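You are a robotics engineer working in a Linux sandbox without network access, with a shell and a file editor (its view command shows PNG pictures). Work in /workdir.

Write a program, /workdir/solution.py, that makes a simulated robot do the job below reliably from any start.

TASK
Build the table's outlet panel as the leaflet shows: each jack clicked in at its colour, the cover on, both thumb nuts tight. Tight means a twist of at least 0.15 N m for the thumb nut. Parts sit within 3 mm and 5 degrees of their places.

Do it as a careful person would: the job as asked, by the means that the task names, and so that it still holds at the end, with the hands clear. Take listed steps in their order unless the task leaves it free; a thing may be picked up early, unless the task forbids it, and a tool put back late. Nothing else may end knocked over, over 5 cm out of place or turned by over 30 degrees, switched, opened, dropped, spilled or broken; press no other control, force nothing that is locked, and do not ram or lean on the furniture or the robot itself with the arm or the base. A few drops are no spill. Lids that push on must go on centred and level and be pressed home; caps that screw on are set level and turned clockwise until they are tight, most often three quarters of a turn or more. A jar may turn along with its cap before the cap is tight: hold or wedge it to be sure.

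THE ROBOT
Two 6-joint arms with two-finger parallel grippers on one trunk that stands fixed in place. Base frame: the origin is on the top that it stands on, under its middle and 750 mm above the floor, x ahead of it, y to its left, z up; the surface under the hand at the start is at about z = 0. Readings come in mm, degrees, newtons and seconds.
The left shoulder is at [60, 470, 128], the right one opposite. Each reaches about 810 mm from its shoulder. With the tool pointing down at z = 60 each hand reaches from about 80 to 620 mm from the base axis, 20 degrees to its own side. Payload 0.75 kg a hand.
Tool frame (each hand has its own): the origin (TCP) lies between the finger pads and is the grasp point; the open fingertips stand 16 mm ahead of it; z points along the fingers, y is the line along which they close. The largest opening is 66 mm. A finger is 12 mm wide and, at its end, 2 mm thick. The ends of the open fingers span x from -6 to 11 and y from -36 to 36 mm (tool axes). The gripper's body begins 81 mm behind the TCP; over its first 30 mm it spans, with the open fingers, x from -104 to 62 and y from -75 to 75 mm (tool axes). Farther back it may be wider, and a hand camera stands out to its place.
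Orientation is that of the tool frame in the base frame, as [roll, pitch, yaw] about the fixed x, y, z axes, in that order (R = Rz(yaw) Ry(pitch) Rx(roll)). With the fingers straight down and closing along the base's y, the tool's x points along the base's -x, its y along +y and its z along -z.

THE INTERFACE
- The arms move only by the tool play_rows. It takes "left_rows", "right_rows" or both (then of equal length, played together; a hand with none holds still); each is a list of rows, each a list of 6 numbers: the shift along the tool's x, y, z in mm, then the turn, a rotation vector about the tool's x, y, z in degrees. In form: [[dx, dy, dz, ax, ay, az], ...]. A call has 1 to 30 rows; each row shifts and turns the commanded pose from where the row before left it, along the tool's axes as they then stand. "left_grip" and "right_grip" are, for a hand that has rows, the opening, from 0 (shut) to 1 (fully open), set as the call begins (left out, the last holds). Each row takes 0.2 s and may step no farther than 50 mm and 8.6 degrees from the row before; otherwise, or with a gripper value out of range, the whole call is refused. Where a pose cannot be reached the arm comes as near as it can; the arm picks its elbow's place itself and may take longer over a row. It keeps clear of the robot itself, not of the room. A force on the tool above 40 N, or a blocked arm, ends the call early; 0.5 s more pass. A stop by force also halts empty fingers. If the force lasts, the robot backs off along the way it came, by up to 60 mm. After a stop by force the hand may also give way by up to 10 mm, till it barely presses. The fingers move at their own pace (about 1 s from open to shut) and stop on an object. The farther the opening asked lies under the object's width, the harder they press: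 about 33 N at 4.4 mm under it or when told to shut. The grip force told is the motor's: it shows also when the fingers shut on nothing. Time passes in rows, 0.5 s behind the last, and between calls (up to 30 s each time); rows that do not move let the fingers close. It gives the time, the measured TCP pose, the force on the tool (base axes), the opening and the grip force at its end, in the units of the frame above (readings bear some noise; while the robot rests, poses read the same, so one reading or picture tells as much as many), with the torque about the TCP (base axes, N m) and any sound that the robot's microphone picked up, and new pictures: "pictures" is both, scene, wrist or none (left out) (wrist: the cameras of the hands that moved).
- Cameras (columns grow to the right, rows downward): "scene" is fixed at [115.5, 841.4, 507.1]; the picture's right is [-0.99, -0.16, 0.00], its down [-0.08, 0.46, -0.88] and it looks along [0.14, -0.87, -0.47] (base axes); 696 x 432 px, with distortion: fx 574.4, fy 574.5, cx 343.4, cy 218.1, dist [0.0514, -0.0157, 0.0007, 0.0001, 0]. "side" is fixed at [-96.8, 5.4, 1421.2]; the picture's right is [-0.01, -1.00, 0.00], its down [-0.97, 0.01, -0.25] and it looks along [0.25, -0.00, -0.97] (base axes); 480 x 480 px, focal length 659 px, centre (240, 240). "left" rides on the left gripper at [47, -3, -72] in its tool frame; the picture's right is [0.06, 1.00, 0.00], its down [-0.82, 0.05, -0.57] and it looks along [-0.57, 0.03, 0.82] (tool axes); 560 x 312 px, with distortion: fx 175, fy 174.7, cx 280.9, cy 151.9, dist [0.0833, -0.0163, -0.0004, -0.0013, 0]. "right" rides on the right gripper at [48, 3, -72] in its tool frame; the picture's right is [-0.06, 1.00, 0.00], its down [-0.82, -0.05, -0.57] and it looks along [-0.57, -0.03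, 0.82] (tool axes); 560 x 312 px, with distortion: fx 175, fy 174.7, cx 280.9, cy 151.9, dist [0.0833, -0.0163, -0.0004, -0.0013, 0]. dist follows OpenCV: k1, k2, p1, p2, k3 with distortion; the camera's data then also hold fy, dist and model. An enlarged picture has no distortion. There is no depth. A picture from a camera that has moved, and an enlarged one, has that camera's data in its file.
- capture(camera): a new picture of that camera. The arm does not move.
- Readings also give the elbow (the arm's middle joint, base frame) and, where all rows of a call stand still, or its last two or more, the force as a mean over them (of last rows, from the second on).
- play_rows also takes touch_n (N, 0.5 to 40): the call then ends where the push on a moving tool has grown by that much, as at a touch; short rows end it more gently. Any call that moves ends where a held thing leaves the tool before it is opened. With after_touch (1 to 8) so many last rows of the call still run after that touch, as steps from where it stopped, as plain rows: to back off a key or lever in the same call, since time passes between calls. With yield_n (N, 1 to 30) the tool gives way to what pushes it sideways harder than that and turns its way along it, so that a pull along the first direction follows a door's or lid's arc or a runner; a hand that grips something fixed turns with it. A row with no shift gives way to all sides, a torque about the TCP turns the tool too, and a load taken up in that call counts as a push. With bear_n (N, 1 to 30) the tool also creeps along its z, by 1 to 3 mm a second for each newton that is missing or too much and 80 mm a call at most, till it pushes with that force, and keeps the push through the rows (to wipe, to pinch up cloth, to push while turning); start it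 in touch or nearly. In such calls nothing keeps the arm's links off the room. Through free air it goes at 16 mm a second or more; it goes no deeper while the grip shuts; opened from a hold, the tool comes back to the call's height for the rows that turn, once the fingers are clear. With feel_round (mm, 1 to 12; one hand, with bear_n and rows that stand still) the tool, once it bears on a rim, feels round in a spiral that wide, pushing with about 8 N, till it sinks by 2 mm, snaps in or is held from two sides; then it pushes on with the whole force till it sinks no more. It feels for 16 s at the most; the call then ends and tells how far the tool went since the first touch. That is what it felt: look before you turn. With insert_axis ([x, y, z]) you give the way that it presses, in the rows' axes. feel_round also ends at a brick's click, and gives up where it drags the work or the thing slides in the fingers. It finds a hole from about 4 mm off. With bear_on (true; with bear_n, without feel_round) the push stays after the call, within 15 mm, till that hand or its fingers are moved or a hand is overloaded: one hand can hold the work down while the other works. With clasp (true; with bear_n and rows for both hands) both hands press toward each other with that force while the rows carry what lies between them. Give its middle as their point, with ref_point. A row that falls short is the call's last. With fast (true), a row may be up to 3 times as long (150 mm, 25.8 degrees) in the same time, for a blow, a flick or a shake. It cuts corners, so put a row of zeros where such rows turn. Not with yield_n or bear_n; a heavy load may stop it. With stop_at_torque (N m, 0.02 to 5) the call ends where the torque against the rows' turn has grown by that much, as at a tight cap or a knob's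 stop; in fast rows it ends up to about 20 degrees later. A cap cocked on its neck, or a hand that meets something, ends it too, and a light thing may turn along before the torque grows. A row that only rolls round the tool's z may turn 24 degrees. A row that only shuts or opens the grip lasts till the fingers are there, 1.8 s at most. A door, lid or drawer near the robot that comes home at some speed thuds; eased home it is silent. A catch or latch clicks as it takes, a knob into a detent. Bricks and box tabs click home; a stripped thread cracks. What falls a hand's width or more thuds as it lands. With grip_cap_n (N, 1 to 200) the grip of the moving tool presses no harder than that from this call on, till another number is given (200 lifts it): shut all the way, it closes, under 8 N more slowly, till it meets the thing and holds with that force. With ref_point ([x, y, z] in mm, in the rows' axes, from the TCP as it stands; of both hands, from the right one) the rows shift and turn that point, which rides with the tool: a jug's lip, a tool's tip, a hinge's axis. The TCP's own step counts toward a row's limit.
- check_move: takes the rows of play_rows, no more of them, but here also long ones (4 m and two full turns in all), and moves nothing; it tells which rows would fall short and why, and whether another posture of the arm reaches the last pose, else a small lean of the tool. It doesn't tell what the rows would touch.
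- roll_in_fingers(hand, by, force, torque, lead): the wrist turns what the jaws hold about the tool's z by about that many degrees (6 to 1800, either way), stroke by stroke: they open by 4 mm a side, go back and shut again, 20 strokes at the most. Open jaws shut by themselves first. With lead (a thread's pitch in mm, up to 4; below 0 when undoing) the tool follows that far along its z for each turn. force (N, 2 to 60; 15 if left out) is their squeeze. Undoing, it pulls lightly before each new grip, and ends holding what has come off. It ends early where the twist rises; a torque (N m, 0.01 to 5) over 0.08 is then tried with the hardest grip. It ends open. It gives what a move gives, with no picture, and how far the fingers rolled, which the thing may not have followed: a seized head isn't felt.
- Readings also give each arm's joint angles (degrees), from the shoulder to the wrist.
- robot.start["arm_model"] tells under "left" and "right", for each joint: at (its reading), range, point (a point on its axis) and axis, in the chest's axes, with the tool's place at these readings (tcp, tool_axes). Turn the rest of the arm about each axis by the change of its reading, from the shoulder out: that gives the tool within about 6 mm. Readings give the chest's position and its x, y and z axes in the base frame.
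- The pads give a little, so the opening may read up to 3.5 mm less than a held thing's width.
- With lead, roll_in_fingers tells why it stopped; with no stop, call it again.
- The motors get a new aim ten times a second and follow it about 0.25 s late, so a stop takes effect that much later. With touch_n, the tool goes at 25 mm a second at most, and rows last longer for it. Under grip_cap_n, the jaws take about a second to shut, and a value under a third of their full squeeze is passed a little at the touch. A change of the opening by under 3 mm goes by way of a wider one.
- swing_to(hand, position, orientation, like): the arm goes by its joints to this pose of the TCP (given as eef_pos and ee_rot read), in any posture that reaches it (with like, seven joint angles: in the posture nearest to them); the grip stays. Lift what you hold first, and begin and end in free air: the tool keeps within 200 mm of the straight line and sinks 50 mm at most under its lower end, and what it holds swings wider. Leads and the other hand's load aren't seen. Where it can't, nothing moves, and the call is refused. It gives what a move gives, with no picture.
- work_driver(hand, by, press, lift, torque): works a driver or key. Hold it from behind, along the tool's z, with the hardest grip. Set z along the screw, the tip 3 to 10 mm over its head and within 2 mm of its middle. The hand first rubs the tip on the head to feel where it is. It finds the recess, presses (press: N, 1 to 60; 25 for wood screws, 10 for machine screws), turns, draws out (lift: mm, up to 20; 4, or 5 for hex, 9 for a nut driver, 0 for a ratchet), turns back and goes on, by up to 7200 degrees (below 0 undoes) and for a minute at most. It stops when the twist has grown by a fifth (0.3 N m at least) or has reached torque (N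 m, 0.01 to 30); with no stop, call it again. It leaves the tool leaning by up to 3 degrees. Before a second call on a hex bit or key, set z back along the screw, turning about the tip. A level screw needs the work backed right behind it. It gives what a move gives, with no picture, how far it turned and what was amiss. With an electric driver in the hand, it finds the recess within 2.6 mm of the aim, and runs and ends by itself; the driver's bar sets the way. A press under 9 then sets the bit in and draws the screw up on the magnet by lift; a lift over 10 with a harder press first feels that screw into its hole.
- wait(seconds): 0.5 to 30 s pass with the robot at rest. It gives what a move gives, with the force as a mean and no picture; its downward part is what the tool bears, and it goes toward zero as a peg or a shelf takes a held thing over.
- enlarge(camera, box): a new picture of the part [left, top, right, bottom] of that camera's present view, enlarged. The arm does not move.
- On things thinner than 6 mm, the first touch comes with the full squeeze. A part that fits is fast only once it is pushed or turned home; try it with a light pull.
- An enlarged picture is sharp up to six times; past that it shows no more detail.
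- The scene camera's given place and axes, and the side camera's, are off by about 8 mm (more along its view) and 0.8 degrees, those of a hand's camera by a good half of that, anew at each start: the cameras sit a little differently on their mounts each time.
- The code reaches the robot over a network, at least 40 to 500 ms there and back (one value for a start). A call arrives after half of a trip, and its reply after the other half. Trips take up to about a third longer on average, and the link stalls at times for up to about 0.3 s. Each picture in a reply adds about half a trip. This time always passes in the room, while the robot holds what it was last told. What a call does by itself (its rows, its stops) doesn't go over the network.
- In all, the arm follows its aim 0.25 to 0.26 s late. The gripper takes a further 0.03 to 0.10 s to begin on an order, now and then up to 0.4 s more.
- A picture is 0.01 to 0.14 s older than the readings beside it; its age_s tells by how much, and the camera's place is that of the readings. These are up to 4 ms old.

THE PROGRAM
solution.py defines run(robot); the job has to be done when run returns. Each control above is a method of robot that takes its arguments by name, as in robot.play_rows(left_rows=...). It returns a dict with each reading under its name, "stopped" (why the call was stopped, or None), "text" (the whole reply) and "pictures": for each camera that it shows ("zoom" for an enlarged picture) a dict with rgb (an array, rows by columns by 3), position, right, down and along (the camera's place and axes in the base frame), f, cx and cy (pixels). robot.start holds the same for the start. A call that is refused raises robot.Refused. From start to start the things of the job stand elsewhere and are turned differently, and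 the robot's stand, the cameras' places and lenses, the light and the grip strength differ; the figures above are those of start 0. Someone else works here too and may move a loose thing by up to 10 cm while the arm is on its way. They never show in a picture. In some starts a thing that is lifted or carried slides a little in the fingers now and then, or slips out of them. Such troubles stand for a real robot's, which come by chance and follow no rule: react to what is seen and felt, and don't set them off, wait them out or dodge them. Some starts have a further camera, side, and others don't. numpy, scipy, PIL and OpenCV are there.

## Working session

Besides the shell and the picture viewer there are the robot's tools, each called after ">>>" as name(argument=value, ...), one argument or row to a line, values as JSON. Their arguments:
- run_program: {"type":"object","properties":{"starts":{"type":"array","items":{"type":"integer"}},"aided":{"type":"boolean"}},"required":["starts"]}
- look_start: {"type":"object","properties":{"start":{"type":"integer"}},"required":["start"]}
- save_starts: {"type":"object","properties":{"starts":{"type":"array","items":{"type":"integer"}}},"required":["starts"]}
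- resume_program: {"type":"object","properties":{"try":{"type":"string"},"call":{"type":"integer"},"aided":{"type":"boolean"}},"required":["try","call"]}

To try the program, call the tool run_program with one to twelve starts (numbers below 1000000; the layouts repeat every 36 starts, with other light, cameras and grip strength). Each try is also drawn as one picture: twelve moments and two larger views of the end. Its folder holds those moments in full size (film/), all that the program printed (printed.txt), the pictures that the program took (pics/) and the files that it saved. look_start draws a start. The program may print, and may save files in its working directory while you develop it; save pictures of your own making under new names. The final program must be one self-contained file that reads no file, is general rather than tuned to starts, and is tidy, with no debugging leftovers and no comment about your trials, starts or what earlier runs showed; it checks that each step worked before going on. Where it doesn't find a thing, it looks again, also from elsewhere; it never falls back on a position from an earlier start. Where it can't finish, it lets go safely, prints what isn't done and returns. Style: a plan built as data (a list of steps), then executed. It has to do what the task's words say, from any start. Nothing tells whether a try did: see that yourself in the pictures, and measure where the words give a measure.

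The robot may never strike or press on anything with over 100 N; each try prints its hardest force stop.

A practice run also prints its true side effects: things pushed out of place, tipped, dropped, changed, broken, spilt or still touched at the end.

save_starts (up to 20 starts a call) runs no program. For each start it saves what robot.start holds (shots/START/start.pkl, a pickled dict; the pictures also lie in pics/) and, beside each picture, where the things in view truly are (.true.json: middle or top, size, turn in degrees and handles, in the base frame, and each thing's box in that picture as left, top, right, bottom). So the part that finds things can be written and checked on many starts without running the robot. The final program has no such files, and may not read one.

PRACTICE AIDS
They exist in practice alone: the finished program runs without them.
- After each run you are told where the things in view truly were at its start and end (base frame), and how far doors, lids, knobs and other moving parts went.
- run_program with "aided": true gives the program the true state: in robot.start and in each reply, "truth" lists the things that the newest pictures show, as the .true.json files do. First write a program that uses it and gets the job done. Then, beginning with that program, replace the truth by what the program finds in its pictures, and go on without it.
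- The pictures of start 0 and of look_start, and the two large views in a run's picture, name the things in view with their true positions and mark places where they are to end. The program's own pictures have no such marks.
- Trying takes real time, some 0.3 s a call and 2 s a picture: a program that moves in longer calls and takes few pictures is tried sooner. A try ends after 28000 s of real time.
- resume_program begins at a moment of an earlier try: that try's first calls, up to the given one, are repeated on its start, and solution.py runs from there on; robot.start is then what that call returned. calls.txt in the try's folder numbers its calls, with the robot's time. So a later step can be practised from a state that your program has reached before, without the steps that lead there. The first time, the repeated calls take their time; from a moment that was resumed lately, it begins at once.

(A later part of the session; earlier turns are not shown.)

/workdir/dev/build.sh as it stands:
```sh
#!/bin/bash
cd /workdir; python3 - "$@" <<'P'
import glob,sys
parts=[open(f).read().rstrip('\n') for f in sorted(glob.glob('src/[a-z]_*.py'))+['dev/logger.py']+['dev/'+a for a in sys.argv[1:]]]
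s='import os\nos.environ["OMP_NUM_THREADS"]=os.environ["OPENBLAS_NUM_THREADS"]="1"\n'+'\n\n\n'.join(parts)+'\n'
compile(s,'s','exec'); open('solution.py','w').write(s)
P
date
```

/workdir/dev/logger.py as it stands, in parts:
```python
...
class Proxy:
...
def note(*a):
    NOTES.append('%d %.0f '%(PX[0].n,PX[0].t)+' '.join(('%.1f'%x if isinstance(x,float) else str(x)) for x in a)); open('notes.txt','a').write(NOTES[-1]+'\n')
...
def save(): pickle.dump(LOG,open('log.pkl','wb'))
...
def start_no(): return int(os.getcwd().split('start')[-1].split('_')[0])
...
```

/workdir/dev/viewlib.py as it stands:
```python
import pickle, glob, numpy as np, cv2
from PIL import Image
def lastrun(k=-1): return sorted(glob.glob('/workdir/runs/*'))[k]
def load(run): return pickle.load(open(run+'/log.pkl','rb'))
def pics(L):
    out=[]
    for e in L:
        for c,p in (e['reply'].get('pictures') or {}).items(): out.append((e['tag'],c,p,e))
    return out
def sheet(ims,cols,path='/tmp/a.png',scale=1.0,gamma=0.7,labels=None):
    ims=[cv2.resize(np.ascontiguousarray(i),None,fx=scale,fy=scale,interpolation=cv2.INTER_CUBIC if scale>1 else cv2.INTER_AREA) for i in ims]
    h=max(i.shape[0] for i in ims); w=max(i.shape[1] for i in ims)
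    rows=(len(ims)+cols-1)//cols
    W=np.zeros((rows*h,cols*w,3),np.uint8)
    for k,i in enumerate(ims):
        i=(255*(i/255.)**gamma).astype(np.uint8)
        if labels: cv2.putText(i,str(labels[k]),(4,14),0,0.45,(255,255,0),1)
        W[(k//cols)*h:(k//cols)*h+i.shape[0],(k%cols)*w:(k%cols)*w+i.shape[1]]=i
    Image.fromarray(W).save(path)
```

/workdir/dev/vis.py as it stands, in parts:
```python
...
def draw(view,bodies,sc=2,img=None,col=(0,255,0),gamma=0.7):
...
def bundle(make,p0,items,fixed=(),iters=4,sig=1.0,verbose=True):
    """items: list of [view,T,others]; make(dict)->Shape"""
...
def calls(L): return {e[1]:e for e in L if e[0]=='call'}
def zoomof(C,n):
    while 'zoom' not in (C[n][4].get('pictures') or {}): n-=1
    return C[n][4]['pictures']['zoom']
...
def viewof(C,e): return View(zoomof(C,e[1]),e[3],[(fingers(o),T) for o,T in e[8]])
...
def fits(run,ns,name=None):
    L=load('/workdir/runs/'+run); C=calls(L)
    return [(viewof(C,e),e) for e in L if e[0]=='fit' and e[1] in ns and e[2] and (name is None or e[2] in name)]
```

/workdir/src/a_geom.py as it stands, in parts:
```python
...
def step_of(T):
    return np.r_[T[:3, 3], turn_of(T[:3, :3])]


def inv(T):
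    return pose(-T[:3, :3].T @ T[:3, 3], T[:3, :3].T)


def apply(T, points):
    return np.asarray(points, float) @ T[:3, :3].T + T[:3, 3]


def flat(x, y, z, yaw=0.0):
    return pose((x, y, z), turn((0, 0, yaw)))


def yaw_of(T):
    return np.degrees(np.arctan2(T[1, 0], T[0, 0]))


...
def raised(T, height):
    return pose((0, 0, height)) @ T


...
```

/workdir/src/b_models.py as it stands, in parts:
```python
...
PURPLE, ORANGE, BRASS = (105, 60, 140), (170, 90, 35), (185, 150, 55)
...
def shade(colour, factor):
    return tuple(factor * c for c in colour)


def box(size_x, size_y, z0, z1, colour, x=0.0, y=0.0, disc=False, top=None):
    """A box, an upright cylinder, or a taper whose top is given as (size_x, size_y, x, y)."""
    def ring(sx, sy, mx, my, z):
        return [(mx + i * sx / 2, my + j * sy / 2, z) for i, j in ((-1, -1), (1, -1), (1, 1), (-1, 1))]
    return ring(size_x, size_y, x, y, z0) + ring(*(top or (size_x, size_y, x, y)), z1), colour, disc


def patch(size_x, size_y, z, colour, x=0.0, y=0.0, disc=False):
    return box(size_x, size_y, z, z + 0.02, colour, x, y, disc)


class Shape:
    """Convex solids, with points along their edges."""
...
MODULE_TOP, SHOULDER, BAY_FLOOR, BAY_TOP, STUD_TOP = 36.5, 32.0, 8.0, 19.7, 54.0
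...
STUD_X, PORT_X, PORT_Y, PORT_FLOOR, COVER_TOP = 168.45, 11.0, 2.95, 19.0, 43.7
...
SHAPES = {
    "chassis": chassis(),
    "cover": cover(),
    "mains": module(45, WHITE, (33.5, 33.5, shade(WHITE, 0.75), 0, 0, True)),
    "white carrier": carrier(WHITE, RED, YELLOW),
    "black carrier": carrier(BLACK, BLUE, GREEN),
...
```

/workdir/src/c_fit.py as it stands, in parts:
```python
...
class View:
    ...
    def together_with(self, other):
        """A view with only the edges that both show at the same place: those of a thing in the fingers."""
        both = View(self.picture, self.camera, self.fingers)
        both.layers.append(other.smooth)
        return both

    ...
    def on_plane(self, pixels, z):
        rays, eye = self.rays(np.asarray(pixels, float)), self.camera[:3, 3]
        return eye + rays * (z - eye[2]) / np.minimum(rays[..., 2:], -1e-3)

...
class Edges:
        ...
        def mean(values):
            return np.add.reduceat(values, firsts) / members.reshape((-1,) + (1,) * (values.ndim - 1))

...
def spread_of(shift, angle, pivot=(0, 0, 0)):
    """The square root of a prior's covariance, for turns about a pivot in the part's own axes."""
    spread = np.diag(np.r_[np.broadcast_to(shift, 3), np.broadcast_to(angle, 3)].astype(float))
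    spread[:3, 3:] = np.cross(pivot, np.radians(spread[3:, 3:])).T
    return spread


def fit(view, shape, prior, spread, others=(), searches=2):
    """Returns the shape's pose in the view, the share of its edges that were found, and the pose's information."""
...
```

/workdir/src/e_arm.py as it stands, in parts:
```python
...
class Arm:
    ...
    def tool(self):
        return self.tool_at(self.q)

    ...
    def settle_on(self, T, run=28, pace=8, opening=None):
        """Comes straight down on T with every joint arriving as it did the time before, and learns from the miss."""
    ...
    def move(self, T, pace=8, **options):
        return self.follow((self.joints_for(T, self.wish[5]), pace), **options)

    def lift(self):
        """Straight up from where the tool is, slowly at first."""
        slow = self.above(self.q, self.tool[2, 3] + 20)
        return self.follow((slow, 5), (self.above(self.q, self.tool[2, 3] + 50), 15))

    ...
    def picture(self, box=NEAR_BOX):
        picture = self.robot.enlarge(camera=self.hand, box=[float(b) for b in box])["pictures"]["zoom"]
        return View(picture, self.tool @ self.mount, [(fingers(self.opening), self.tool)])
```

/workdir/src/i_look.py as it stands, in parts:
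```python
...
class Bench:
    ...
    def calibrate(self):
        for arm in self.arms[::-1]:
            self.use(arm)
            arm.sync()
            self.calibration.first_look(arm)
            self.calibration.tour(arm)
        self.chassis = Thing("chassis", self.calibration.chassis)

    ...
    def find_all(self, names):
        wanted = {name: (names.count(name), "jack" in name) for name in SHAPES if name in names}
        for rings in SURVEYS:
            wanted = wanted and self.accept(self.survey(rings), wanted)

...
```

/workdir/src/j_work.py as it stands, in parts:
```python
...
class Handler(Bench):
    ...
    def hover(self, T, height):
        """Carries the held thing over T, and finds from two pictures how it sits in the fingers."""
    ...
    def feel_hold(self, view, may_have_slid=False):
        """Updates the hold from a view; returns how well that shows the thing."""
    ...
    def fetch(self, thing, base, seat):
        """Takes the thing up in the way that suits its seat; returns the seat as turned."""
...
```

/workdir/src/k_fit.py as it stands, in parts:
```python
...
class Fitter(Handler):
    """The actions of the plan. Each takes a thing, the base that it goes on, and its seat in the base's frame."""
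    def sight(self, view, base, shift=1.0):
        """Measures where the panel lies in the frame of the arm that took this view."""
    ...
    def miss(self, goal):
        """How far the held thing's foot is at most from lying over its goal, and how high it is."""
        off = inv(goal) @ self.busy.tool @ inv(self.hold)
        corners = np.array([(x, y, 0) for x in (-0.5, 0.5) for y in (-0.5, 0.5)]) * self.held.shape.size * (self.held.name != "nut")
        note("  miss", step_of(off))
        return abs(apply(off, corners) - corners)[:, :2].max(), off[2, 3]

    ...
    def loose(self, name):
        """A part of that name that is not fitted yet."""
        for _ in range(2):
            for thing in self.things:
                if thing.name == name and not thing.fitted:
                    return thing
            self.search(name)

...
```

```bash
cd /workdir/dev; cat > t48.py <<'E'
from vis import *
C=calls(load('/workdir/runs/017_start3'))
for n,e in C.items():
    if 'feel_round' in e[3]: print(n,[l for l in e[4]['text'].split('\n') if not l.startswith(('left','right_j','right_el','chest','time','right_e','right_ft','right_gr','right_op'))])
E
python3 t48.py | cut -c1-420; cat ../shots/3/pics/*side*.true.json | python3 -c "
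import json,sys
for t in json.load(sys.stdin)['things']: print(t['name'],t['size'],t['foot_top_z'],[k for k in t if k not in('name','centre','size','yaw','tilt','foot_top_z','box')])"
```

```text
159 ['right_force: [-4.6, -5.9, 12.3]', 'right_mean force: [0.62, -0.33, 11.12]', "right joints allow a turn about the tool's z of: [40.0, -300.0]", 'the right tool went since the first touch: [-0.8, -0.2, -0.9]']
184 ['right_force: [-1.7, -2.8, 10.4]', 'right_mean force: [0.45, -0.9, 11.29]', "right joints allow a turn about the tool's z of: [50.0, -300.0]", 'the right tool went since the first touch: [-1.6, 0.1, -3.4]']
209 ['right_force: [-7.9, -7.4, 9.1]', 'right_mean force: [-0.2, 0.4, 11.08]', "right joints allow a turn about the tool's z of: [50.0, -290.0]", 'the right tool went since the first touch: [-1.5, 0.0, -4.4]']
234 ['right_force: [-13.1, -10.8, 16.1]', 'right_mean force: [2.87, -0.38, 11.29]', "right joints allow a turn about the tool's z of: [60.0, -280.0]", 'the right tool went since the first touch: [-0.6, -0.7, -1.6]']
259 ['right_force: [-6.3, -4.0, 11.2]', 'right_mean force: [0.84, -0.29, 11.29]', "right joints allow a turn about the tool's z of: [60.0, -280.0]", 'the right tool went since the first touch: [-1.9, -0.5, -0.5]']
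284 ['right_force: [-5.8, -1.7, 10.5]', 'right_mean force: [1.23, -1.13, 11.13]', "right joints allow a turn about the tool's z of: [60.0, -280.0]", 'the right tool went since the first touch: [-2.0, -2.7, -0.5]']
309 ['right_force: [-13.0, -11.3, 12.3]', 'right_mean force: [-0.07, -2.27, 11.33]', "right joints allow a turn about the tool's z of: [60.0, -280.0]", 'the right tool went since the first touch: [0.0, 0.6, 0.0]']
334 ['right_force: [-19.2, -11.3, 16.1]', 'right_mean force: [-1.78, -0.33, 11.48]', "right joints allow a turn about the tool's z of: [60.0, -280.0]", 'the right tool went since the first touch: [1.7, -0.8, 0.1]']
359 ['right_force: [-4.3, 0.1, 10.4]', 'right_mean force: [0.62, -0.79, 11.27]', "right joints allow a turn about the tool's z of: [60.0, -280.0]", 'the right tool went since the first touch: [-4.1, -2.9, 0.0]']
outlet chassis [374.0, 92.0, 54.0] [0.0, 54.0] []
mains module [45.0, 42.0, 36.0] [0.0, 37.0] []
jack carrier [45.0, 42.0, 36.0] [0.0, 37.0] []
video module [22.0, 42.0, 36.0] [5.0, 42.0] []
jack carrier [45.0, 42.0, 36.0] [5.0, 42.0] []
fuse module [22.0, 42.0, 36.0] [0.0, 37.0] []
mains module [45.0, 42.0, 36.0] [0.0, 37.0] []
blank module [22.0, 42.0, 36.0] [5.0, 42.0] []
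charger module [22.0, 42.0, 36.0] [5.0, 42.0] []
barrier [4.0, 42.0, 32.0] [5.0, 37.0] []
end block [30.0, 42.0, 32.0] [0.0, 32.0] []
end block [30.0, 42.0, 32.0] [0.0, 32.0] []
outlet cover [374.0, 50.0, 24.0] [0.0, 24.0] []
data jack [15.0, 17.0, 26.0] [0.0, 26.0] []
data jack [15.0, 17.0, 26.0] [5.0, 31.0] []
data jack [15.0, 17.0, 26.0] [0.0, 26.0] []
```

```bash
cd /workdir; cat > dev/e12.py <<'E'
def run(robot):
    robot=Proxy(robot); t0=time.time(); s=start_no()
    b=Fitter(robot)
    try:
        b.calibrate(); b.find_all(['end block']*2)
        thing=b.loose('end block'); base=b.chassis
        seat=b.fetch(thing,base,flat((1 if s in(3,4) else -1)*STUD_X,0,BAY_FLOOR)); arm=b.busy
        errs=[(0,0,0),(1.5,0,0),(-1.5,0,0),(0,1.5,0),(0,-1.5,0),(0,0,1),(0,0,-1),(0.5,0,0),(-.5,0,0),(0,.6,0),(0,-.6,0)]
        for err in errs:
            aim=seat@flat(*err[:2],0,err[2])
            far,near,_=b.hover(base.T@aim,56); b.sight(near,base,2.5)
            for entry in (46,13):
                arm.settle_on(raised(base.T@(aim if entry==13 else seat)@b.hold,entry+5),max(24,48-entry))
                v=arm.picture(); b.feel_hold(v.together_with(far)); b.sight(v,base); b.miss(base.T@seat)
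            def off(): return step_of(inv(base.T@seat)@arm.tool@inv(b.hold))
            note('RES',err,off())
            for z in (13,10,7,4):
                arm.move(raised(base.T@aim@b.hold,z),3); o=off()
                v=arm.picture(); b.feel_hold(v.together_with(far)); b.sight(v,base)
                tr=[(t['centre'],t['yaw'],t['tilt']) for t in robot.capture(camera=arm.hand).get('truth',[]) if t['name']=='end block' and abs(t['centre'][0]-base.T[0,3])<20] if z==7 else ''
                note('RES   ',z,o[:3],off(),arm.reply[arm.hand+'_force'],tr)
            arm.lift()
    except Exception: print(traceback.format_exc()[-300:]); note('FAIL',traceback.format_exc()[-1500:])
    print('t',robot.t,round(time.time()-t0),round(time.process_time()))
    save()
E
dev/build.sh e12.py
```

```text
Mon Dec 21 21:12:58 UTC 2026
```

>>> run_program(
  starts=[3],
  aided=true,
)

```text
start 3: the program ran to its end; ended at 553 s after 343 calls; force stops 0; side effects: outlet end is still touched; picture: runs/018_start3/film.png
truly, at the start (base frame, mm): outlet chassis middle [400.0, -70.0, 27.0], turned -90.0 degrees; mains module middle [518.0, 381.0, 18.0], turned 171.0 degrees; jack carrier middle [495.0, 41.0, 18.0], turned 103.0 degrees; video module middle [437.0, 161.0, 23.0], turned 85.0 degrees; jack carrier middle [454.0, 248.0, 23.0], turned 83.0 degrees; fuse module middle [172.0, 110.0, 18.0], turned 104.0 degrees; mains module middle [553.0, 239.0, 18.0], turned -173.0 degrees; blank module middle [272.0, 303.0, 23.0], turned 5.0 degrees; charger module middle [288.0, 229.0, 23.0], turned -93.0 degrees; barrier middle [300.0, 180.0, 21.0], turned -90.0 degrees; end block middle [498.0, -100.0, 16.0], turned -131.0 degrees; end block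 middle [502.0, -230.0, 16.0], turned 166.0 degrees; outlet cover middle [304.0, -73.0, 12.0], turned -89.0 degrees; data jack middle [104.0, -288.0, 13.0], turned 55.0 degrees; data jack middle [358.0, -319.0, 18.0], turned -84.0 degrees; data jack middle [215.0, -395.0, 13.0], turned -64.0 degrees
truly, at the end (base frame, mm): outlet chassis middle [400.0, -70.0, 27.0], turned -90.0 degrees; mains module middle [518.0, 381.0, 18.0], turned 171.0 degrees; jack carrier middle [495.0, 41.0, 18.0], turned 103.0 degrees; video module middle [437.0, 161.0, 23.0], turned 85.0 degrees; jack carrier middle [454.0, 248.0, 23.0], turned 83.0 degrees; fuse module middle [172.0, 110.0, 18.0], turned 104.0 degrees; mains module middle [553.0, 239.0, 18.0], turned -173.0 degrees; blank module middle [272.0, 303.0, 23.0], turned 5.0 degrees; charger module middle [288.0, 229.0, 23.0], turned -93.0 degrees; barrier middle [300.0, 180.0, 21.0], turned -90.0 degrees; end block middle [399.0, -237.0, 80.0], turned 90.0 degrees; end block middle [502.0, -230.0, 16.0], turned 166.0 degrees; outlet cover middle [304.0, -73.0, 12.0], turned -89.0 degrees; data jack middle [104.0, -288.0, 13.0], turned 55.0 degrees; data jack middle [358.0, -319.0, 18.0], turned -84.0 degrees; data jack middle [215.0, -395.0, 13.0], turned -64.0 degrees
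t 553.1 570 86
```

```bash
cd /workdir; grep -E "RES" runs/018_start3/notes.txt | cut -c1-170
```

```text
143 269 RES (0, 0, 0) [-0.1 -0.  17.8 -0.2 -0.4 -0.3]
145 272 RES    13 [-0.6 -0.3 12.7] [-0.3 -0.  12.1 -0.5  0.5  0.1] [2.1, 0.4, 5.2] 
147 274 RES    10 [-0.   0.2  9.7] [-0.3 -0.1 10.  -0.4 -0.4  0.1] [0.2, 0.5, 4.0] 
150 276 RES    7 [-0.5 -0.3  8.8] [-0.   0.1  8.5 -0.2  0.6 -0. ] [8.0, 5.5, 3.6] [([400.0, -237.0, 33.0], 90.0, 1)]
152 279 RES    4 [-0.1  0.5  8.8] [ 0.1  0.5  8.7  0.2 -0.1  0.2] [-9.2, -7.7, 9.1] 
163 297 RES (1.5, 0, 0) [ 1.4 -0.2 17.9  0.3 -0.  -0.1]
165 299 RES    13 [ 1.3  0.2 13.8] [ 1.5 -0.1 13.5  0.3 -0.  -0.1] [1.7, 1.3, 4.1] 
167 302 RES    10 [ 1.1 -0.2  9.9] [ 1.3  0.2  9.5 -0.2 -0.1 -0. ] [0.8, -0.2, 4.4] 
170 304 RES    7 [1.3 0.4 7. ] [ 1.1  0.2  7.  -0.2  0.3 -0. ] [1.7, 1.1, 4.8] [([400.0, -238.0, 31.0], 90.0, 1)]
172 306 RES    4 [0.8 0.3 3.9] [ 1.1  0.   3.8 -0.2  0.1 -0.2] [1.0, 1.2, 4.0] 
181 322 RES (-1.5, 0, 0) [-0.3  0.2 19.9  0.6 -1.   0.2]
183 324 RES    13 [-0.8  0.1 13.3] [-1.   0.  13.5 -0.1  0.4 -0.3] [1.7, 1.6, 5.6] 
185 327 RES    10 [-0.9  1.1 11.5] [-0.8  1.2 10.9  0.1  0.5 -0.4] [-4.7, -5.2, 2.7] 
188 329 RES    7 [-0.6  1.2  8.5] [-0.1  1.   8.7 -0.  -0.1 -0.5] [2.7, 0.9, 8.0] [([401.0, -237.0, 33.0], 90.0, 1)]
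190 332 RES    4 [-0.4  1.   8.6] [-0.9  1.2  8.7  0.2  1.   0. ] [7.4, 5.0, 6.2] 
201 350 RES (0, 1.5, 0) [-0.8  1.1 21.9  0.4 -0.6  0.2]
203 352 RES    13 [-0.1  0.8 12.9] [-0.5  1.  12.2 -0.1  0.6 -0.6] [-1.6, -0.6, 11.3] 
205 355 RES    10 [-0.5  0.9  9.5] [-0.1  0.9  9.3 -0.5  0.  -0.6] [-9.5, -5.7, 6.0] 
208 357 RES    7 [0.3 1.2 7.5] [ 0.4  1.   7.8 -0.1 -0.5 -0.5] [6.7, 4.3, 5.7] [([401.0, -238.0, 34.0], 90.0, 5)]
210 360 RES    4 [-0.4  0.7  6.5] [-0.6  0.9  6.3  0.6  1.2 -1.3] [-0.3, -0.4, 16.8] 
219 376 RES (0, -1.5, 0) [-0.6 -0.8 18.2  0.1  0.2  0. ]
221 378 RES    13 [-0.8 -0.8 11.8] [-0.4 -0.8 11.6 -0.1  0.  -0.2] [2.1, 1.6, 4.5] 
223 381 RES    10 [-0.4 -1.   9.4] [-0.3 -0.8  9.5 -0.2  0.1 -0.1] [1.4, 1.0, 5.2] 
226 383 RES    7 [-0.2 -0.8  9.3] [-0.2 -0.7  9.3 -0.1 -0.1 -0.1] [0.7, 0.7, 10.2] [([399.0, -237.0, 33.0], 90.0, 1)]
228 386 RES    4 [-0.5 -0.5  9.1] [-0.3 -0.4  9.  -0.2 -0.3 -0. ] [0.0, 0.1, 14.9] 
239 405 RES (0, 0, 1) [ 0.1  0.1 18.7 -0.2 -0.2  0.6]
241 408 RES    13 [-0.6 -0.1 13. ] [-0.1 -0.9 12.7 -0.4 -0.3  0.7] [0.8, 0.6, 5.4] 
243 410 RES    10 [-0.4 -0.5 10. ] [-0.6  0.1 10.8 -0.1  0.1  1.1] [0.9, 0.8, 9.7] 
246 412 RES    7 [-0.6  0.6 10.6] [-0.7  0.6 10.6  0.1  0.2  1. ] [1.1, 0.4, 15.4] [([401.0, -237.0, 34.0], 92.0, 1)]
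248 415 RES    4 [-0.7  1.4 10.6] [-0.6  1.4 10.4  0.3  0.4  1. ] [1.3, -1.5, 18.0] 
257 432 RES (0, 0, -1) [-0.5 -0.5 18.8 -0.2  0.1 -1.2]
259 434 RES    13 [-0.9  0.2 13.5] [-0.6  0.1 13.  -0.2 -0.  -1.3] [0.9, 0.7, 4.7] 
261 436 RES    10 [-0.5 -0.1  9.7] [-0.5 -0.2  9.8 -0.5  0.  -1.1] [1.5, 1.5, 4.5] 
264 439 RES    7 [-0.5  0.1  8.8] [-0.3  0.5  8.6 -0.2  0.2 -0.9] [3.4, 1.2, 14.0] [([400.0, -237.0, 33.0], 89.0, 2)]
266 442 RES    4 [0.  0.9 8.2] [-0.2  0.6  8.4  0.   0.2 -0.8] [1.7, -0.2, 16.9] 
277 460 RES (0.5, 0, 0) [ 0.6  0.7 17.9  0.3  0.3 -0.1]
279 462 RES    13 [ 1.2 -0.3 12.6] [ 1.5 -0.5 12.2 -0.5 -0.  -0.1] [0.1, 0.2, 3.1] 
281 465 RES    10 [0.4 0.1 9.8] [ 0.7  0.3  9.5 -0.1 -0.1 -0.3] [2.2, 0.9, 4.3] 
284 467 RES    7 [0.7 0.1 7.8] [ 0.4  0.3  8.1 -0.3  0.1 -0.3] [1.8, 1.0, 4.3] [([400.0, -238.0, 31.0], 90.0, 1)]
286 470 RES    4 [0.2 0.3 4.3] [ 0.5  0.   3.7 -0.2  0.3 -0.2] [0.6, 0.3, 4.3] 
295 486 RES (-0.5, 0, 0) [-0.8  0.7 18.6 -0.   0.3 -0.2]
297 488 RES    13 [-0.1  0.2 13.1] [ 0.   0.3 12.6 -0.1 -0.1 -0.3] [2.7, 1.1, 3.7] 
299 490 RES    10 [-0.6 -0.   9.8] [-0.4 -0.3  9.5 -0.2 -0.  -0.3] [2.3, 1.0, 4.8] 
302 492 RES    7 [-0.4 -0.4  8.8] [-0.5 -0.2  9.3 -0.5 -0.1 -0.3] [-1.8, -1.2, 9.2] [([400.0, -237.0, 33.0], 90.0, 1)]
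304 495 RES    4 [-0.5  0.2  8.7] [-0.1  0.2  8.4  0.3  0.7  0.1] [1.4, 0.9, 16.3] 
315 514 RES (0, 0.6, 0) [-0.7  0.4 18.1  0.1 -0.6  0. ]
317 516 RES    13 [-0.7  0.9 11.1] [-0.7  1.3 11.8 -0.2  0.7 -0.3] [1.1, 0.9, 4.0] 
319 518 RES    10 [0.2 1.6 8.8] [ 0.2  1.4  8.9 -0.2  0.3 -0.2] [2.3, 1.5, 4.7] 
322 521 RES    7 [0.1 1.4 8.7] [ 0.1  1.4  8.7 -0.3  0.2 -0.3] [-1.7, -1.4, 12.7] [([401.0, -238.0, 34.0], 90.0, 3)]
324 524 RES    4 [-0.5  1.5  8. ] [-0.5  1.4  7.9 -0.1  0.6 -0.5] [-1.5, 0.0, 16.3] 
333 540 RES (0, -0.6, 0) [-0.1 -0.3 18.2  0.4  0.3  0.1]
335 542 RES    13 [ 0.5 -1.8 11.2] [ 0.9 -1.6 10.9 -0.6 -0.4 -0.1] [-2.1, -0.9, 3.2] 
337 544 RES    10 [-0.2 -0.3 10.3] [-0.4 -0.3  9.9 -0.3  0.  -0.1] [1.6, 0.0, 4.9] 
340 546 RES    7 [-0.5  0.   8.5] [-0.3 -0.2  8.7 -0.4  0.1 -0.1] [1.1, 0.3, 9.6] [([400.0, -237.0, 33.0], 90.0, 1)]
342 550 RES    4 [-0.4  0.3  8.5] [-0.3  0.3  8.4 -0.4  0.3  0. ] [-0.6, 0.0, 15.8] 
```

```bash
cd /workdir/dev; cat > t49.py <<'E'
from vis import *
L=load('/workdir/runs/018_start3'); C=calls(L)
ims=[]
for n in [145,149,165,169,172,283,301]:
    F=[e for e in L if e[0]=='fit' and e[1]==n]
    b=[e for e in F if e[2]=='end block']; c=[e for e in F if e[2]=='chassis']
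    if not b: print(n,'none'); continue
    B=inv(c[-1][5][0])@b[-1][5][0]; tool=inv(c[-1][5][0])@b[-1][8][0][1]
    print(n,step_of(inv(flat(STUD_X,0,8,round(yaw_of(B)/180)*180))@B),B[:3,3],tool[:3,0],'chassis',c[-1][5][0][:3,3], 'cam',apply(inv(c[-1][5][0]),b[-1][3][:3,3]))
    if n in(149,169):
        v=viewof(C,b[-1]); bod=[(SHAPES['end block'],b[-1][5][0]),(SHAPES['chassis'],c[-1][5][0])]
        ims+=[draw(v,bod,sc=2,gamma=.5)[:,260:860],draw(v,[],sc=2,gamma=.5)[:,260:860]]
sheet(ims,2,gamma=1)
E
python3 t49.py
```

```text
145 [-0.29 -0.01 12.1  -0.53  0.47  0.12] [168.16  -0.01  20.1 ] [-0.99 -0.01 -0.17] chassis [404.27 -69.62   0.94] cam [113.52   1.55 106.18]
149 [-0.02  0.06  8.51 -0.21  0.63 -0.05] [168.43   0.06  16.51] [-0.99 -0.   -0.17] chassis [403.99 -69.61   0.41] cam [113.79   1.32 102.79]
165 [ 1.48 -0.1  13.53  0.27 -0.03 -0.06] [169.93  -0.1   21.53] [-0.98  0.   -0.18] chassis [404.29 -69.59   1.02] cam [114.01   1.14 106.88]
169 [ 1.09  0.18  7.   -0.16  0.28 -0.05] [169.54   0.18  15.  ] [-0.98 -0.   -0.18] chassis [404.21 -69.63   0.89] cam [114.09   2.13 100.62]
172 [ 1.14  0.03  3.82 -0.2   0.07 -0.23] [169.59   0.03  11.82] [-0.98  0.   -0.18] chassis [404.   -69.37   1.11] cam [113.87   2.12  97.3 ]
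283 [ 0.35  0.25  8.09 -0.33  0.11 -0.28] [168.8    0.25  16.09] [-1.    0.01 -0.08] chassis [404.03 -69.43   1.19] cam [119.08   2.16 102.29]
301 [-0.54 -0.22  9.29 -0.53 -0.06 -0.3 ] [167.91  -0.22  17.29] [-1.    0.01 -0.09] chassis [404.22 -69.53   1.3 ] cam [117.97   2.08 103.29]
```

View /tmp/a.png

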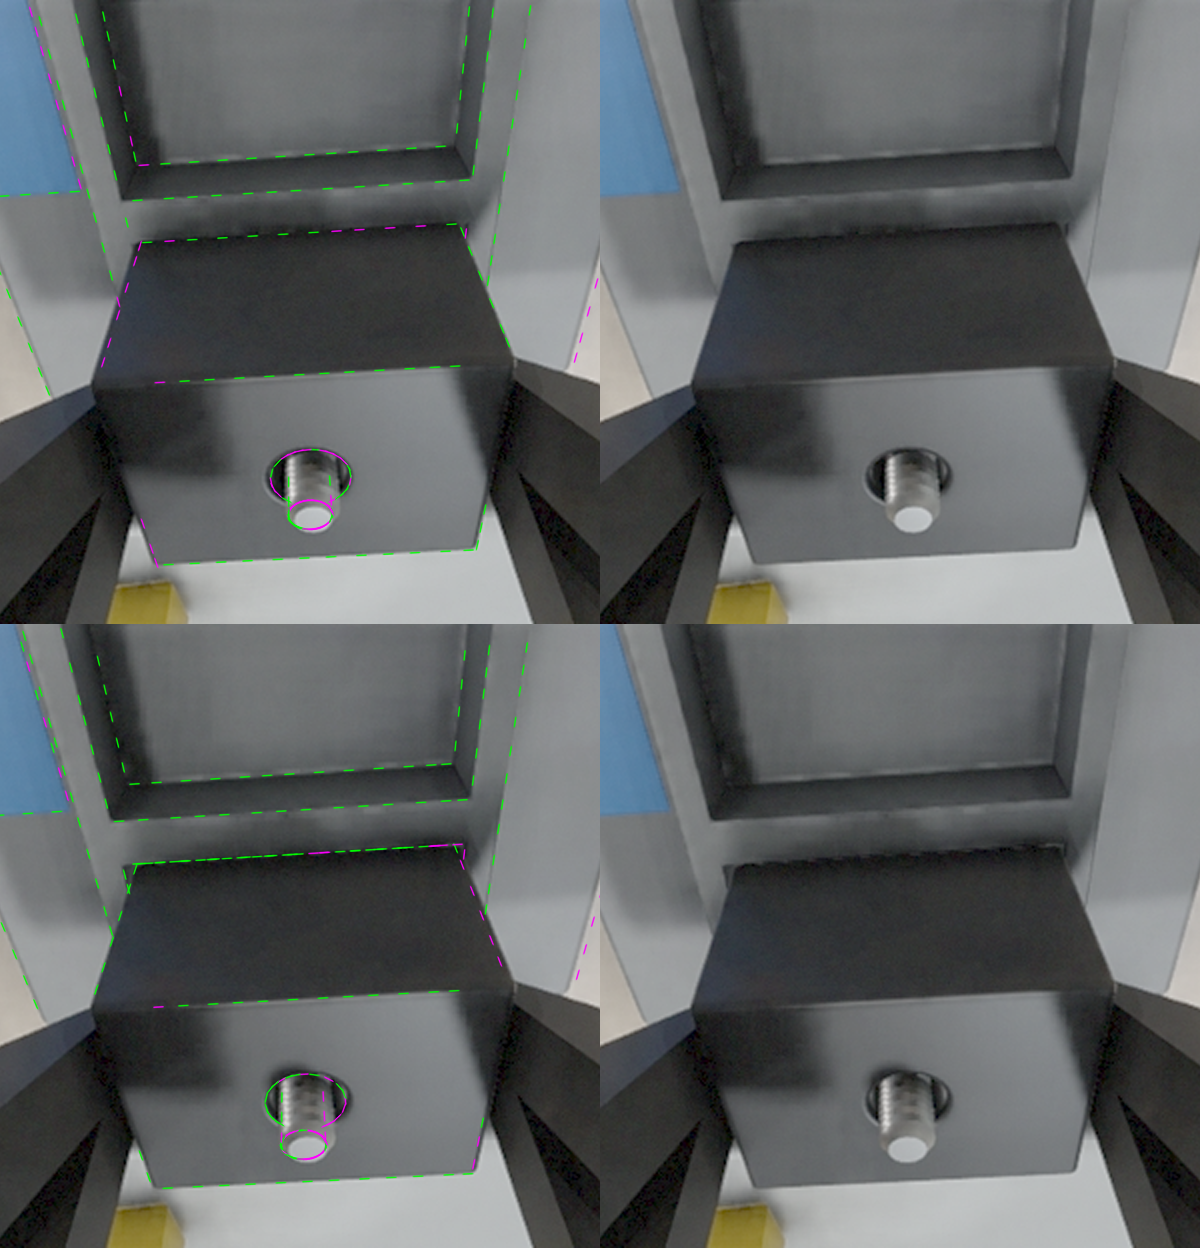

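```bash
cd /workdir/dev; sed -n '/ROUTE nut/,/TROUBLE/p' ../runs/016_start4/notes.txt | cut -c1-110 | tail -22; sed -n '/ROUTE nut/,/TROUBLE/p' ../runs/016_start16/notes.txt | cut -c1-110 | tail -18; cat > t46.py <<'E'
from vis import *
ims=[]
for r,ns in (('016_start4',[298,310]),('016_start16',[424,436]),('016_start3',[547,559])):
    C=calls(load('/workdir/runs/'+r))
    for n in ns: ims.append(zoomof(C,n)['rgb'])
sheet(ims,2,gamma=.6)
E
python3 t46.py
```

```text
282 578 over [-0.7  0.8  0.5 -0.2  0.3  0.1]
284 582 reloc nut 0.54 [ 0.4 -0.2  0.5  0.1 -0.1 -0. ]
284 582 over [ 1.7 -0.4 -0.4  0.   0.1  0.1]
287 587 shut 22.9 24.6 [ 0.7 -1.   1.3  0.  -0.1  0.1]
294 600   wide 0.68 0.79 [-0.3 -0.5 -0.   0.  -0.  -0. ]
294 600   hold 0.79 [0. 0. 0. 0. 0. 0.]
294 600   chassis 0.92 [-0.1 -0.3  0.3 -0.8  0.  -0. ]
296 605   hold 0.72 [ 0.2  0.1  0.   0.   0.  -0. ]
296 605   chassis 0.92 [ 0.1 -0.1 -0.  -0.2 -0.1 -0. ]
296 605   miss [ 2.   0.6  7.5 -0.1  0.3  0. ]
298 609   hold 0.73 [ 0.3  0.1  0.   0.   0.  -0. ]
298 609   chassis 0.91 [-0.3  0.2 -0.1 -0.1 -0.   0. ]
298 609   miss [ 0.4 -0.5  8.5  0.  -0.2 -0.3]
299 612 down nut [1.3, 1.4, 12.1] None
299 612   miss [-0.5 -1.5  1.9 -0.5  0.  -0.1]
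300 614   miss [-2.1 -2.1 -0.1 -0.9  0.5  0.2]
300 614 pushed -0.1 [1.8, 0.9, 12.8]
302 627 twist -156.0 154.4 [-7.6 -4.2  0.4] [-6.0, -0.6, 1.7] 9.0 None
302 627   miss [ 6.8 -5.6 -7.1 -0.5 -0.1 51. ]
310 648   chassis 0.89 [ 0.1  0.4 -0.   0.   0.   0.1]
310 648 regrip [ 0.2 -0.9 -2.7] 0.31 [ 0.1 -0.2  6.9]
310 648 TROUBLE the nut is not on its stud
412 658 reloc nut 0.61 [ 0.   0.2  0.3  0.1  0.  -0. ]
412 658 over [ 0.5 -0.3 -0.5 -0.   0.1 -0.1]
415 662 shut 23.5 24.6 [-0.3 -0.2  0.5  0.1  0.1 -0.2]
422 670   wide 0.84 0.84 [ 0.1  0.2  0.  -0.   0.  -0. ]
422 670   hold 0.84 [ 0.2  0.1  0.   0.  -0.  -0. ]
422 670   chassis 0.85 [-0.3  1.1  0.6 -0.6 -0.  -0.2]
424 674   hold 0.86 [ 0.2  0.1  0.   0.  -0.  -0. ]
424 674   chassis 0.89 [ 0.  -0.3  0.1 -0.3 -0.1  0. ]
424 674   miss [-0.1  0.1  7.2 -0.3 -0.1  0. ]
425 677 down nut [-0.8, 0.3, 12.4] None
425 677   miss [-0.4 -0.5  2.8 -0.6 -0.4  0.1]
426 678   miss [-0.1 -1.4  2.2 -0.8 -0.5  0.1]
426 678 pushed 2.2 [-0.2, -1.0, 12.4]
428 688 twist -155.4 154.4 [1.8 2.2 7.4] [2.3, 0.2, 10.9] 9.0 None
428 688   miss [-2.1 -1.8 -0.9 -0.4 -0.4 49.9]
436 705   chassis 0.85 [-0.   0.1  0.1 -0.   0.1 -0. ]
436 705 regrip [ 0.5 -0.2 -0.4] 0.22 [ 0.2  0.1 -1.2]
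436 705 TROUBLE the nut is not on its stud
```

View /tmp/a.png

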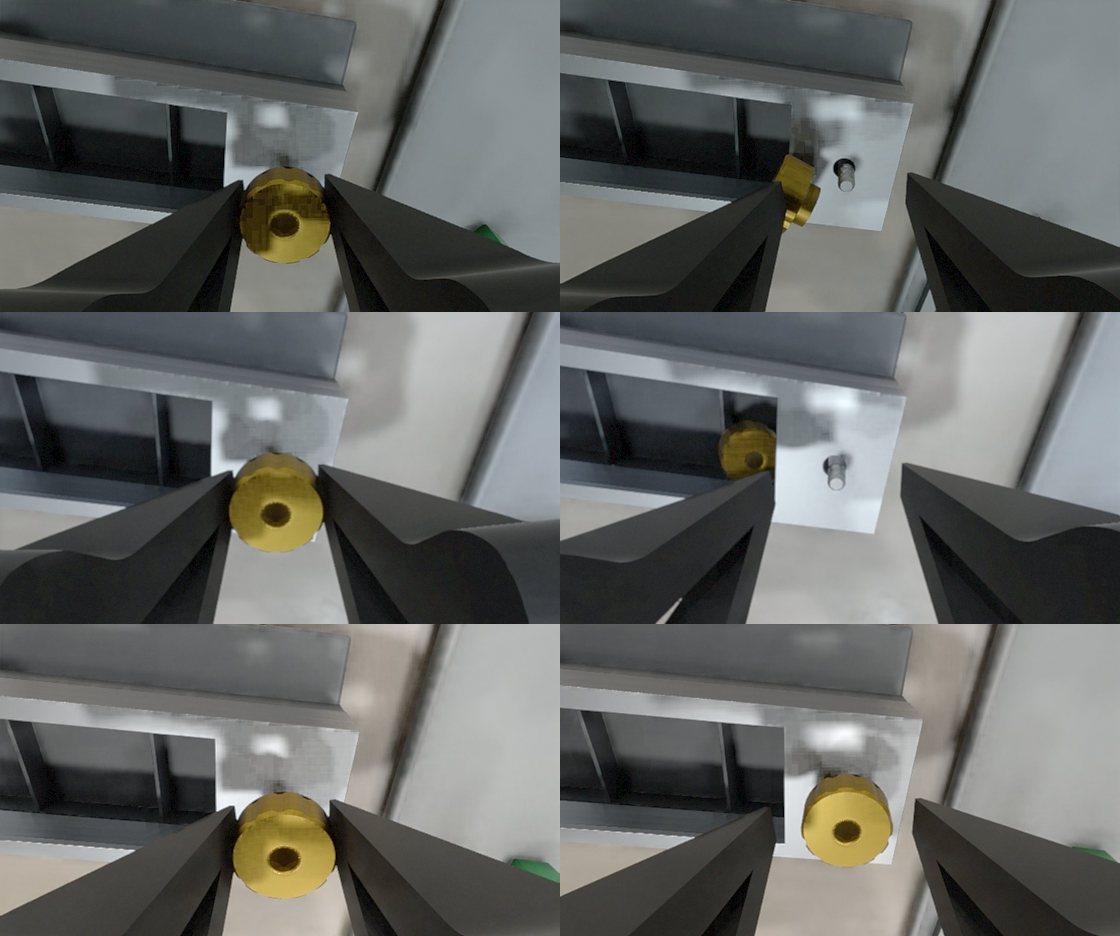

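```bash
cd /workdir/dev; cat > t46.py <<'E'
from vis import *
L=load('/workdir/runs/016_start4'); C=calls(L)
ims=[]
ns=[n for n in C if n>=310 and 'zoom' in (C[n][4].get('pictures') or {})][:9]
print(ns)
for n in ns:
    im=zoomof(C,n)['rgb']; f=im.astype(int); m=(f[...,0]>f[...,2]*1.9+15)&(f[...,1]>f[...,2]*1.6+10)
    k,lab,st,cen=cv2.connectedComponentsWithStats(m.astype(np.uint8))
    if k<2: continue
    u=cen[1+st[1:,4].argmax()].astype(int); r=45
    ims.append(cv2.resize(np.pad(im,((r,r),(r,r),(0,0)))[u[1]:u[1]+2*r,u[0]:u[0]+2*r],None,fx=4,fy=4,interpolation=cv2.INTER_CUBIC))
sheet(ims,3,gamma=.6)
E
python3 t46.py
```

```text
[310, 317, 319, 321, 323, 325, 327, 329, 331]
```

View /tmp/a.png

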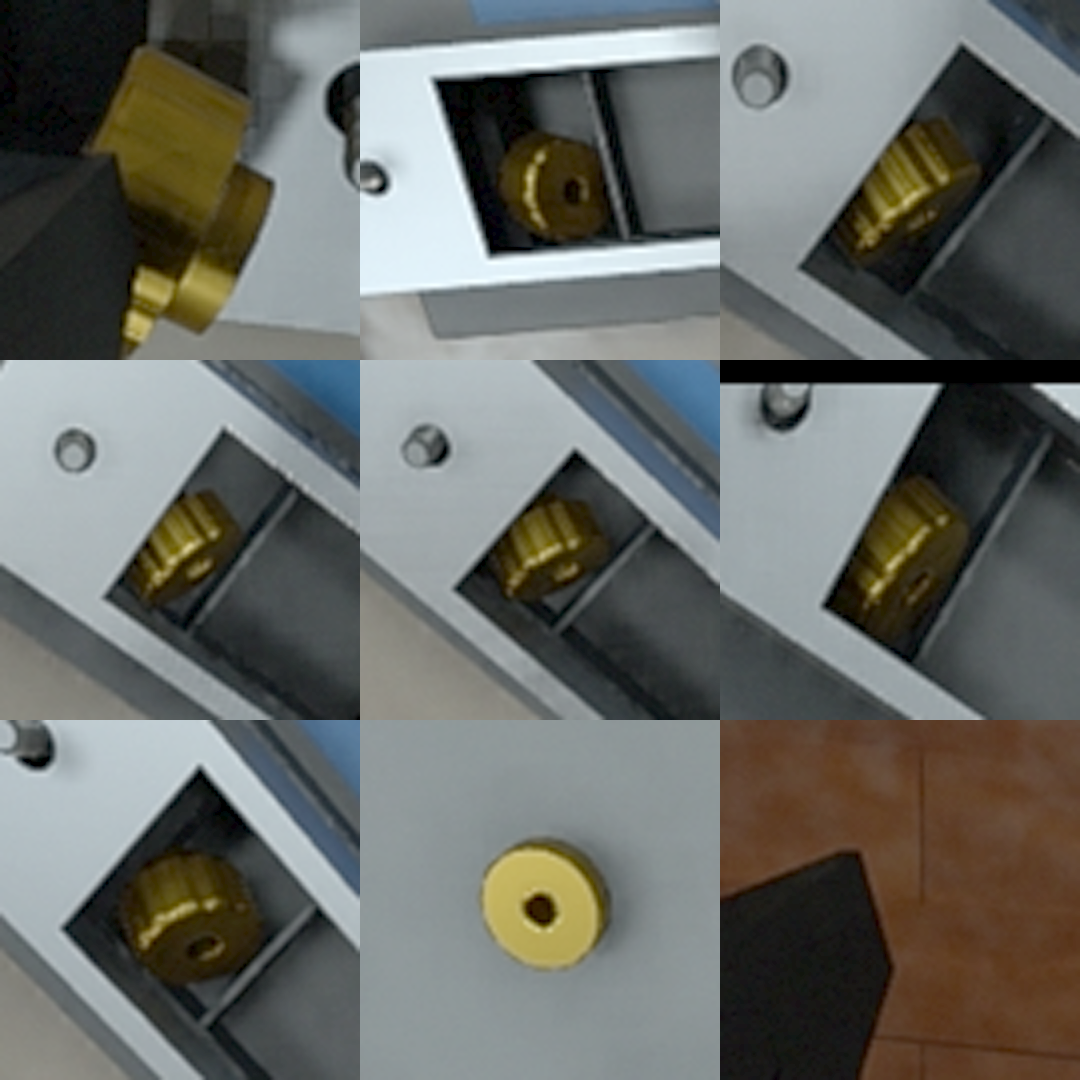

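```bash
cd /workdir; cd dev; cat > t50.py <<'E'
from vis import *
L=load('/workdir/runs/016_start4'); C=calls(L)
e=[e for e in L if e[0]=='fit' and e[1]==310 and e[2]=='nut'][0]; v=viewof(C,e)
ch=[e for e in L if e[0]=='fit' and e[1]==310 and e[2] is None][0][5][0]
x0,y0,sc=200,140,8
im=cv2.resize((255*(v.rgb[y0:y0+100,x0:x0+110]/255.)**.55).astype(np.uint8),None,fx=sc,fy=sc,interpolation=cv2.INTER_CUBIC)
for k in range(0,110,10):
    cv2.putText(im,str(x0+k),(k*sc,12),0,.4,(255,0,255),1); cv2.putText(im,str(y0+k),(0,k*sc+4),0,.4,(255,0,255),1)
    for j in range(0,100,10): cv2.circle(im,(k*sc+sc//2,j*sc+sc//2),1,(0,255,255),-1)
sheet([im],1,gamma=1)
print(v.f,v.centre,apply(inv(ch),v.camera[:3,3]),apply(inv(ch),v.on_plane([[240,185]],56)))
E
python3 t50.py
```

```text
335.8 [280.1 234.5] [159.29  49.57 155.9 ] [[153.04  -2.54  55.8 ]]
```

View /tmp/a.png

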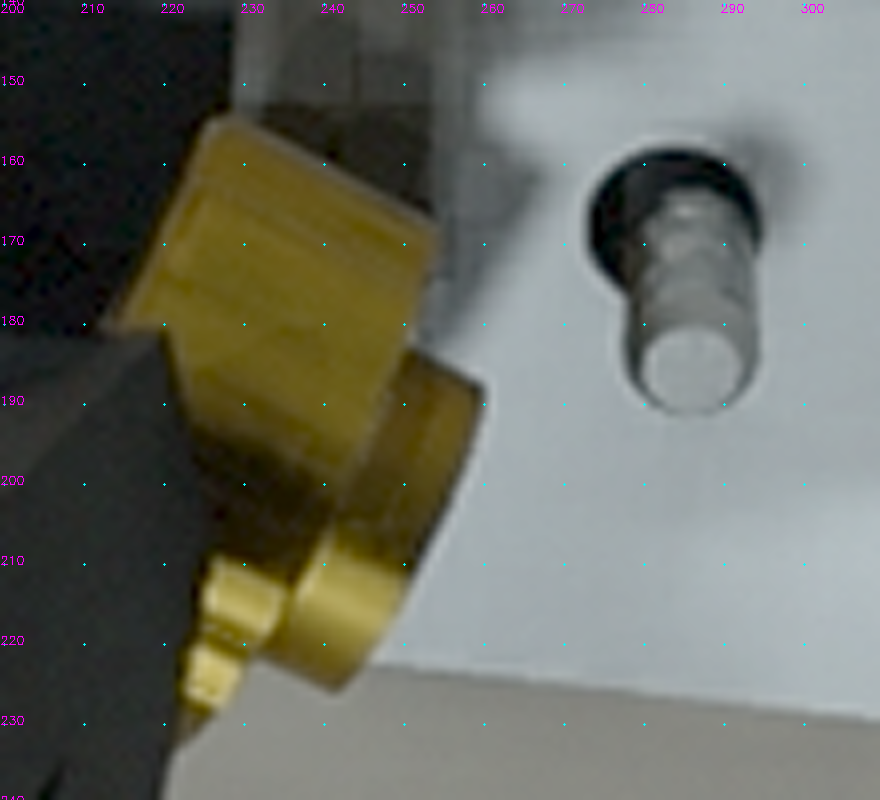

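```bash
cd /workdir/dev; cat > t51.py <<'E'
from vis import *
def nut(p): return Shape([box(14,14,0,3.5,shade(BRASS,.8),disc=True),box(p['D'],p['D'],3.5,p['H'],BRASS,disc=True), patch(p['hole'],p['hole'],p['H'],(30,25,15),disc=True)])
L=load('/workdir/runs/016_start3'); C=calls(L)
sets={1:([559,576,589,602,617,634,647,660],105),-1:([741,754,767,784,799,812,827,840],40)}
for end,(ns,last) in sets.items():
    items=[]
    for k,n in enumerate(ns):
        F=[e for e in L if e[0]=='fit' and e[1]==n]; v=viewof(C,F[0]); ch=F[0][5][0]
        h=(last+310*(len(ns)-1-k))/360
        items.append([v,ch@flat(end*STUD_X,0,COVER_TOP+h),[],np.array([4,4,1e4,1e4,1e4,1e4])*1e2])
    T0=[i[1].copy() for i in items]
    p=bundle(nut,dict(D=24.3,H=14.,hole=7.5),items,iters=6,sig=2)
    print(end,np.round(np.mean([step_of(inv(a)@i[1])[:3] for a,i in zip(T0,items)],0),2))
    for D in (24.0,24.3):
        sh=nut(dict(D=D,H=14.,hole=7.5))
        R=[(lambda r:np.r_[step_of(inv(T)@r[0])[:3],r[1]])(fit(i[0],sh,T,spread_of((1.5,1.5,3),.3))) for T,i in zip(T0,items)]
        print(D,np.mean(R,0),np.std(R,0))
# in hand
for run,ns in (('016_start3',[547,729]),('016_start4',[298]),('016_start16',[424])):
    for v,e in fits(run,ns,['nut'])[-4:]:
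        if e[1] not in ns: continue
        tool=e[8][0][1]; out=[]
        for D in (24.0,24.3):
            sh=nut(dict(D=D,H=14.,hole=7.5)); v2=v.together_with(v)
            T,f,_=fit(v2,sh,e[4],spread_of((1.5,1.5,3),.3)); out.append(np.r_[apply(inv(tool),T[:3,3]),f])
        print(run,e[1],'prior',apply(inv(tool),e[4][:3,3]),'old',apply(inv(tool),e[5][0][:3,3]),'new',*out)
E
python3 t51.py
```

```text
rms 0.54 D=24.12(0.04) H=15.69(0.05) hole=7.15(0.04)
1 [-0.31 -0.05  0.  ]
24.0 [-0.63  0.44  2.62  0.9 ] [0.03 0.14 0.2  0.05]
24.3 [-0.58 -0.    1.87  0.93] [0.02 0.07 0.11 0.04]
rms 0.34 D=23.81(0.04) H=14.54(0.05) hole=7.45(0.04)
-1 [ 0.04 -0.17  0.  ]
24.0 [-0.03 -0.26  0.29  0.9 ] [0.07 0.08 0.16 0.03]
24.3 [-0.35 -0.39 -0.37  0.9 ] [0.07 0.08 0.15 0.03]
016_start3 547 prior [-1.03  0.   17.31] old [-1.44 -0.09 17.3 ] new [-0.61 -0.11 17.89  0.74] [-0.92 -0.17 18.38  0.78]
016_start3 729 prior [ 0.77  0.   16.69] old [ 0.61  0.2  16.68] new [ 1.97  0.29 16.14  0.92] [ 1.61  0.32 16.75  0.92]
016_start4 298 prior [-0.1  -0.28 16.15] old [-0.42 -0.36 16.14] new [ 1.42 -0.14 15.72  0.82] [ 1.   -0.17 16.32  0.83]
016_start16 424 prior [ 0.24  0.   16.99] old [ 0.08 -0.1  16.98] new [ 0.47 -0.19 17.79  0.82] [ 0.1  -0.21 18.45  0.78]
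```

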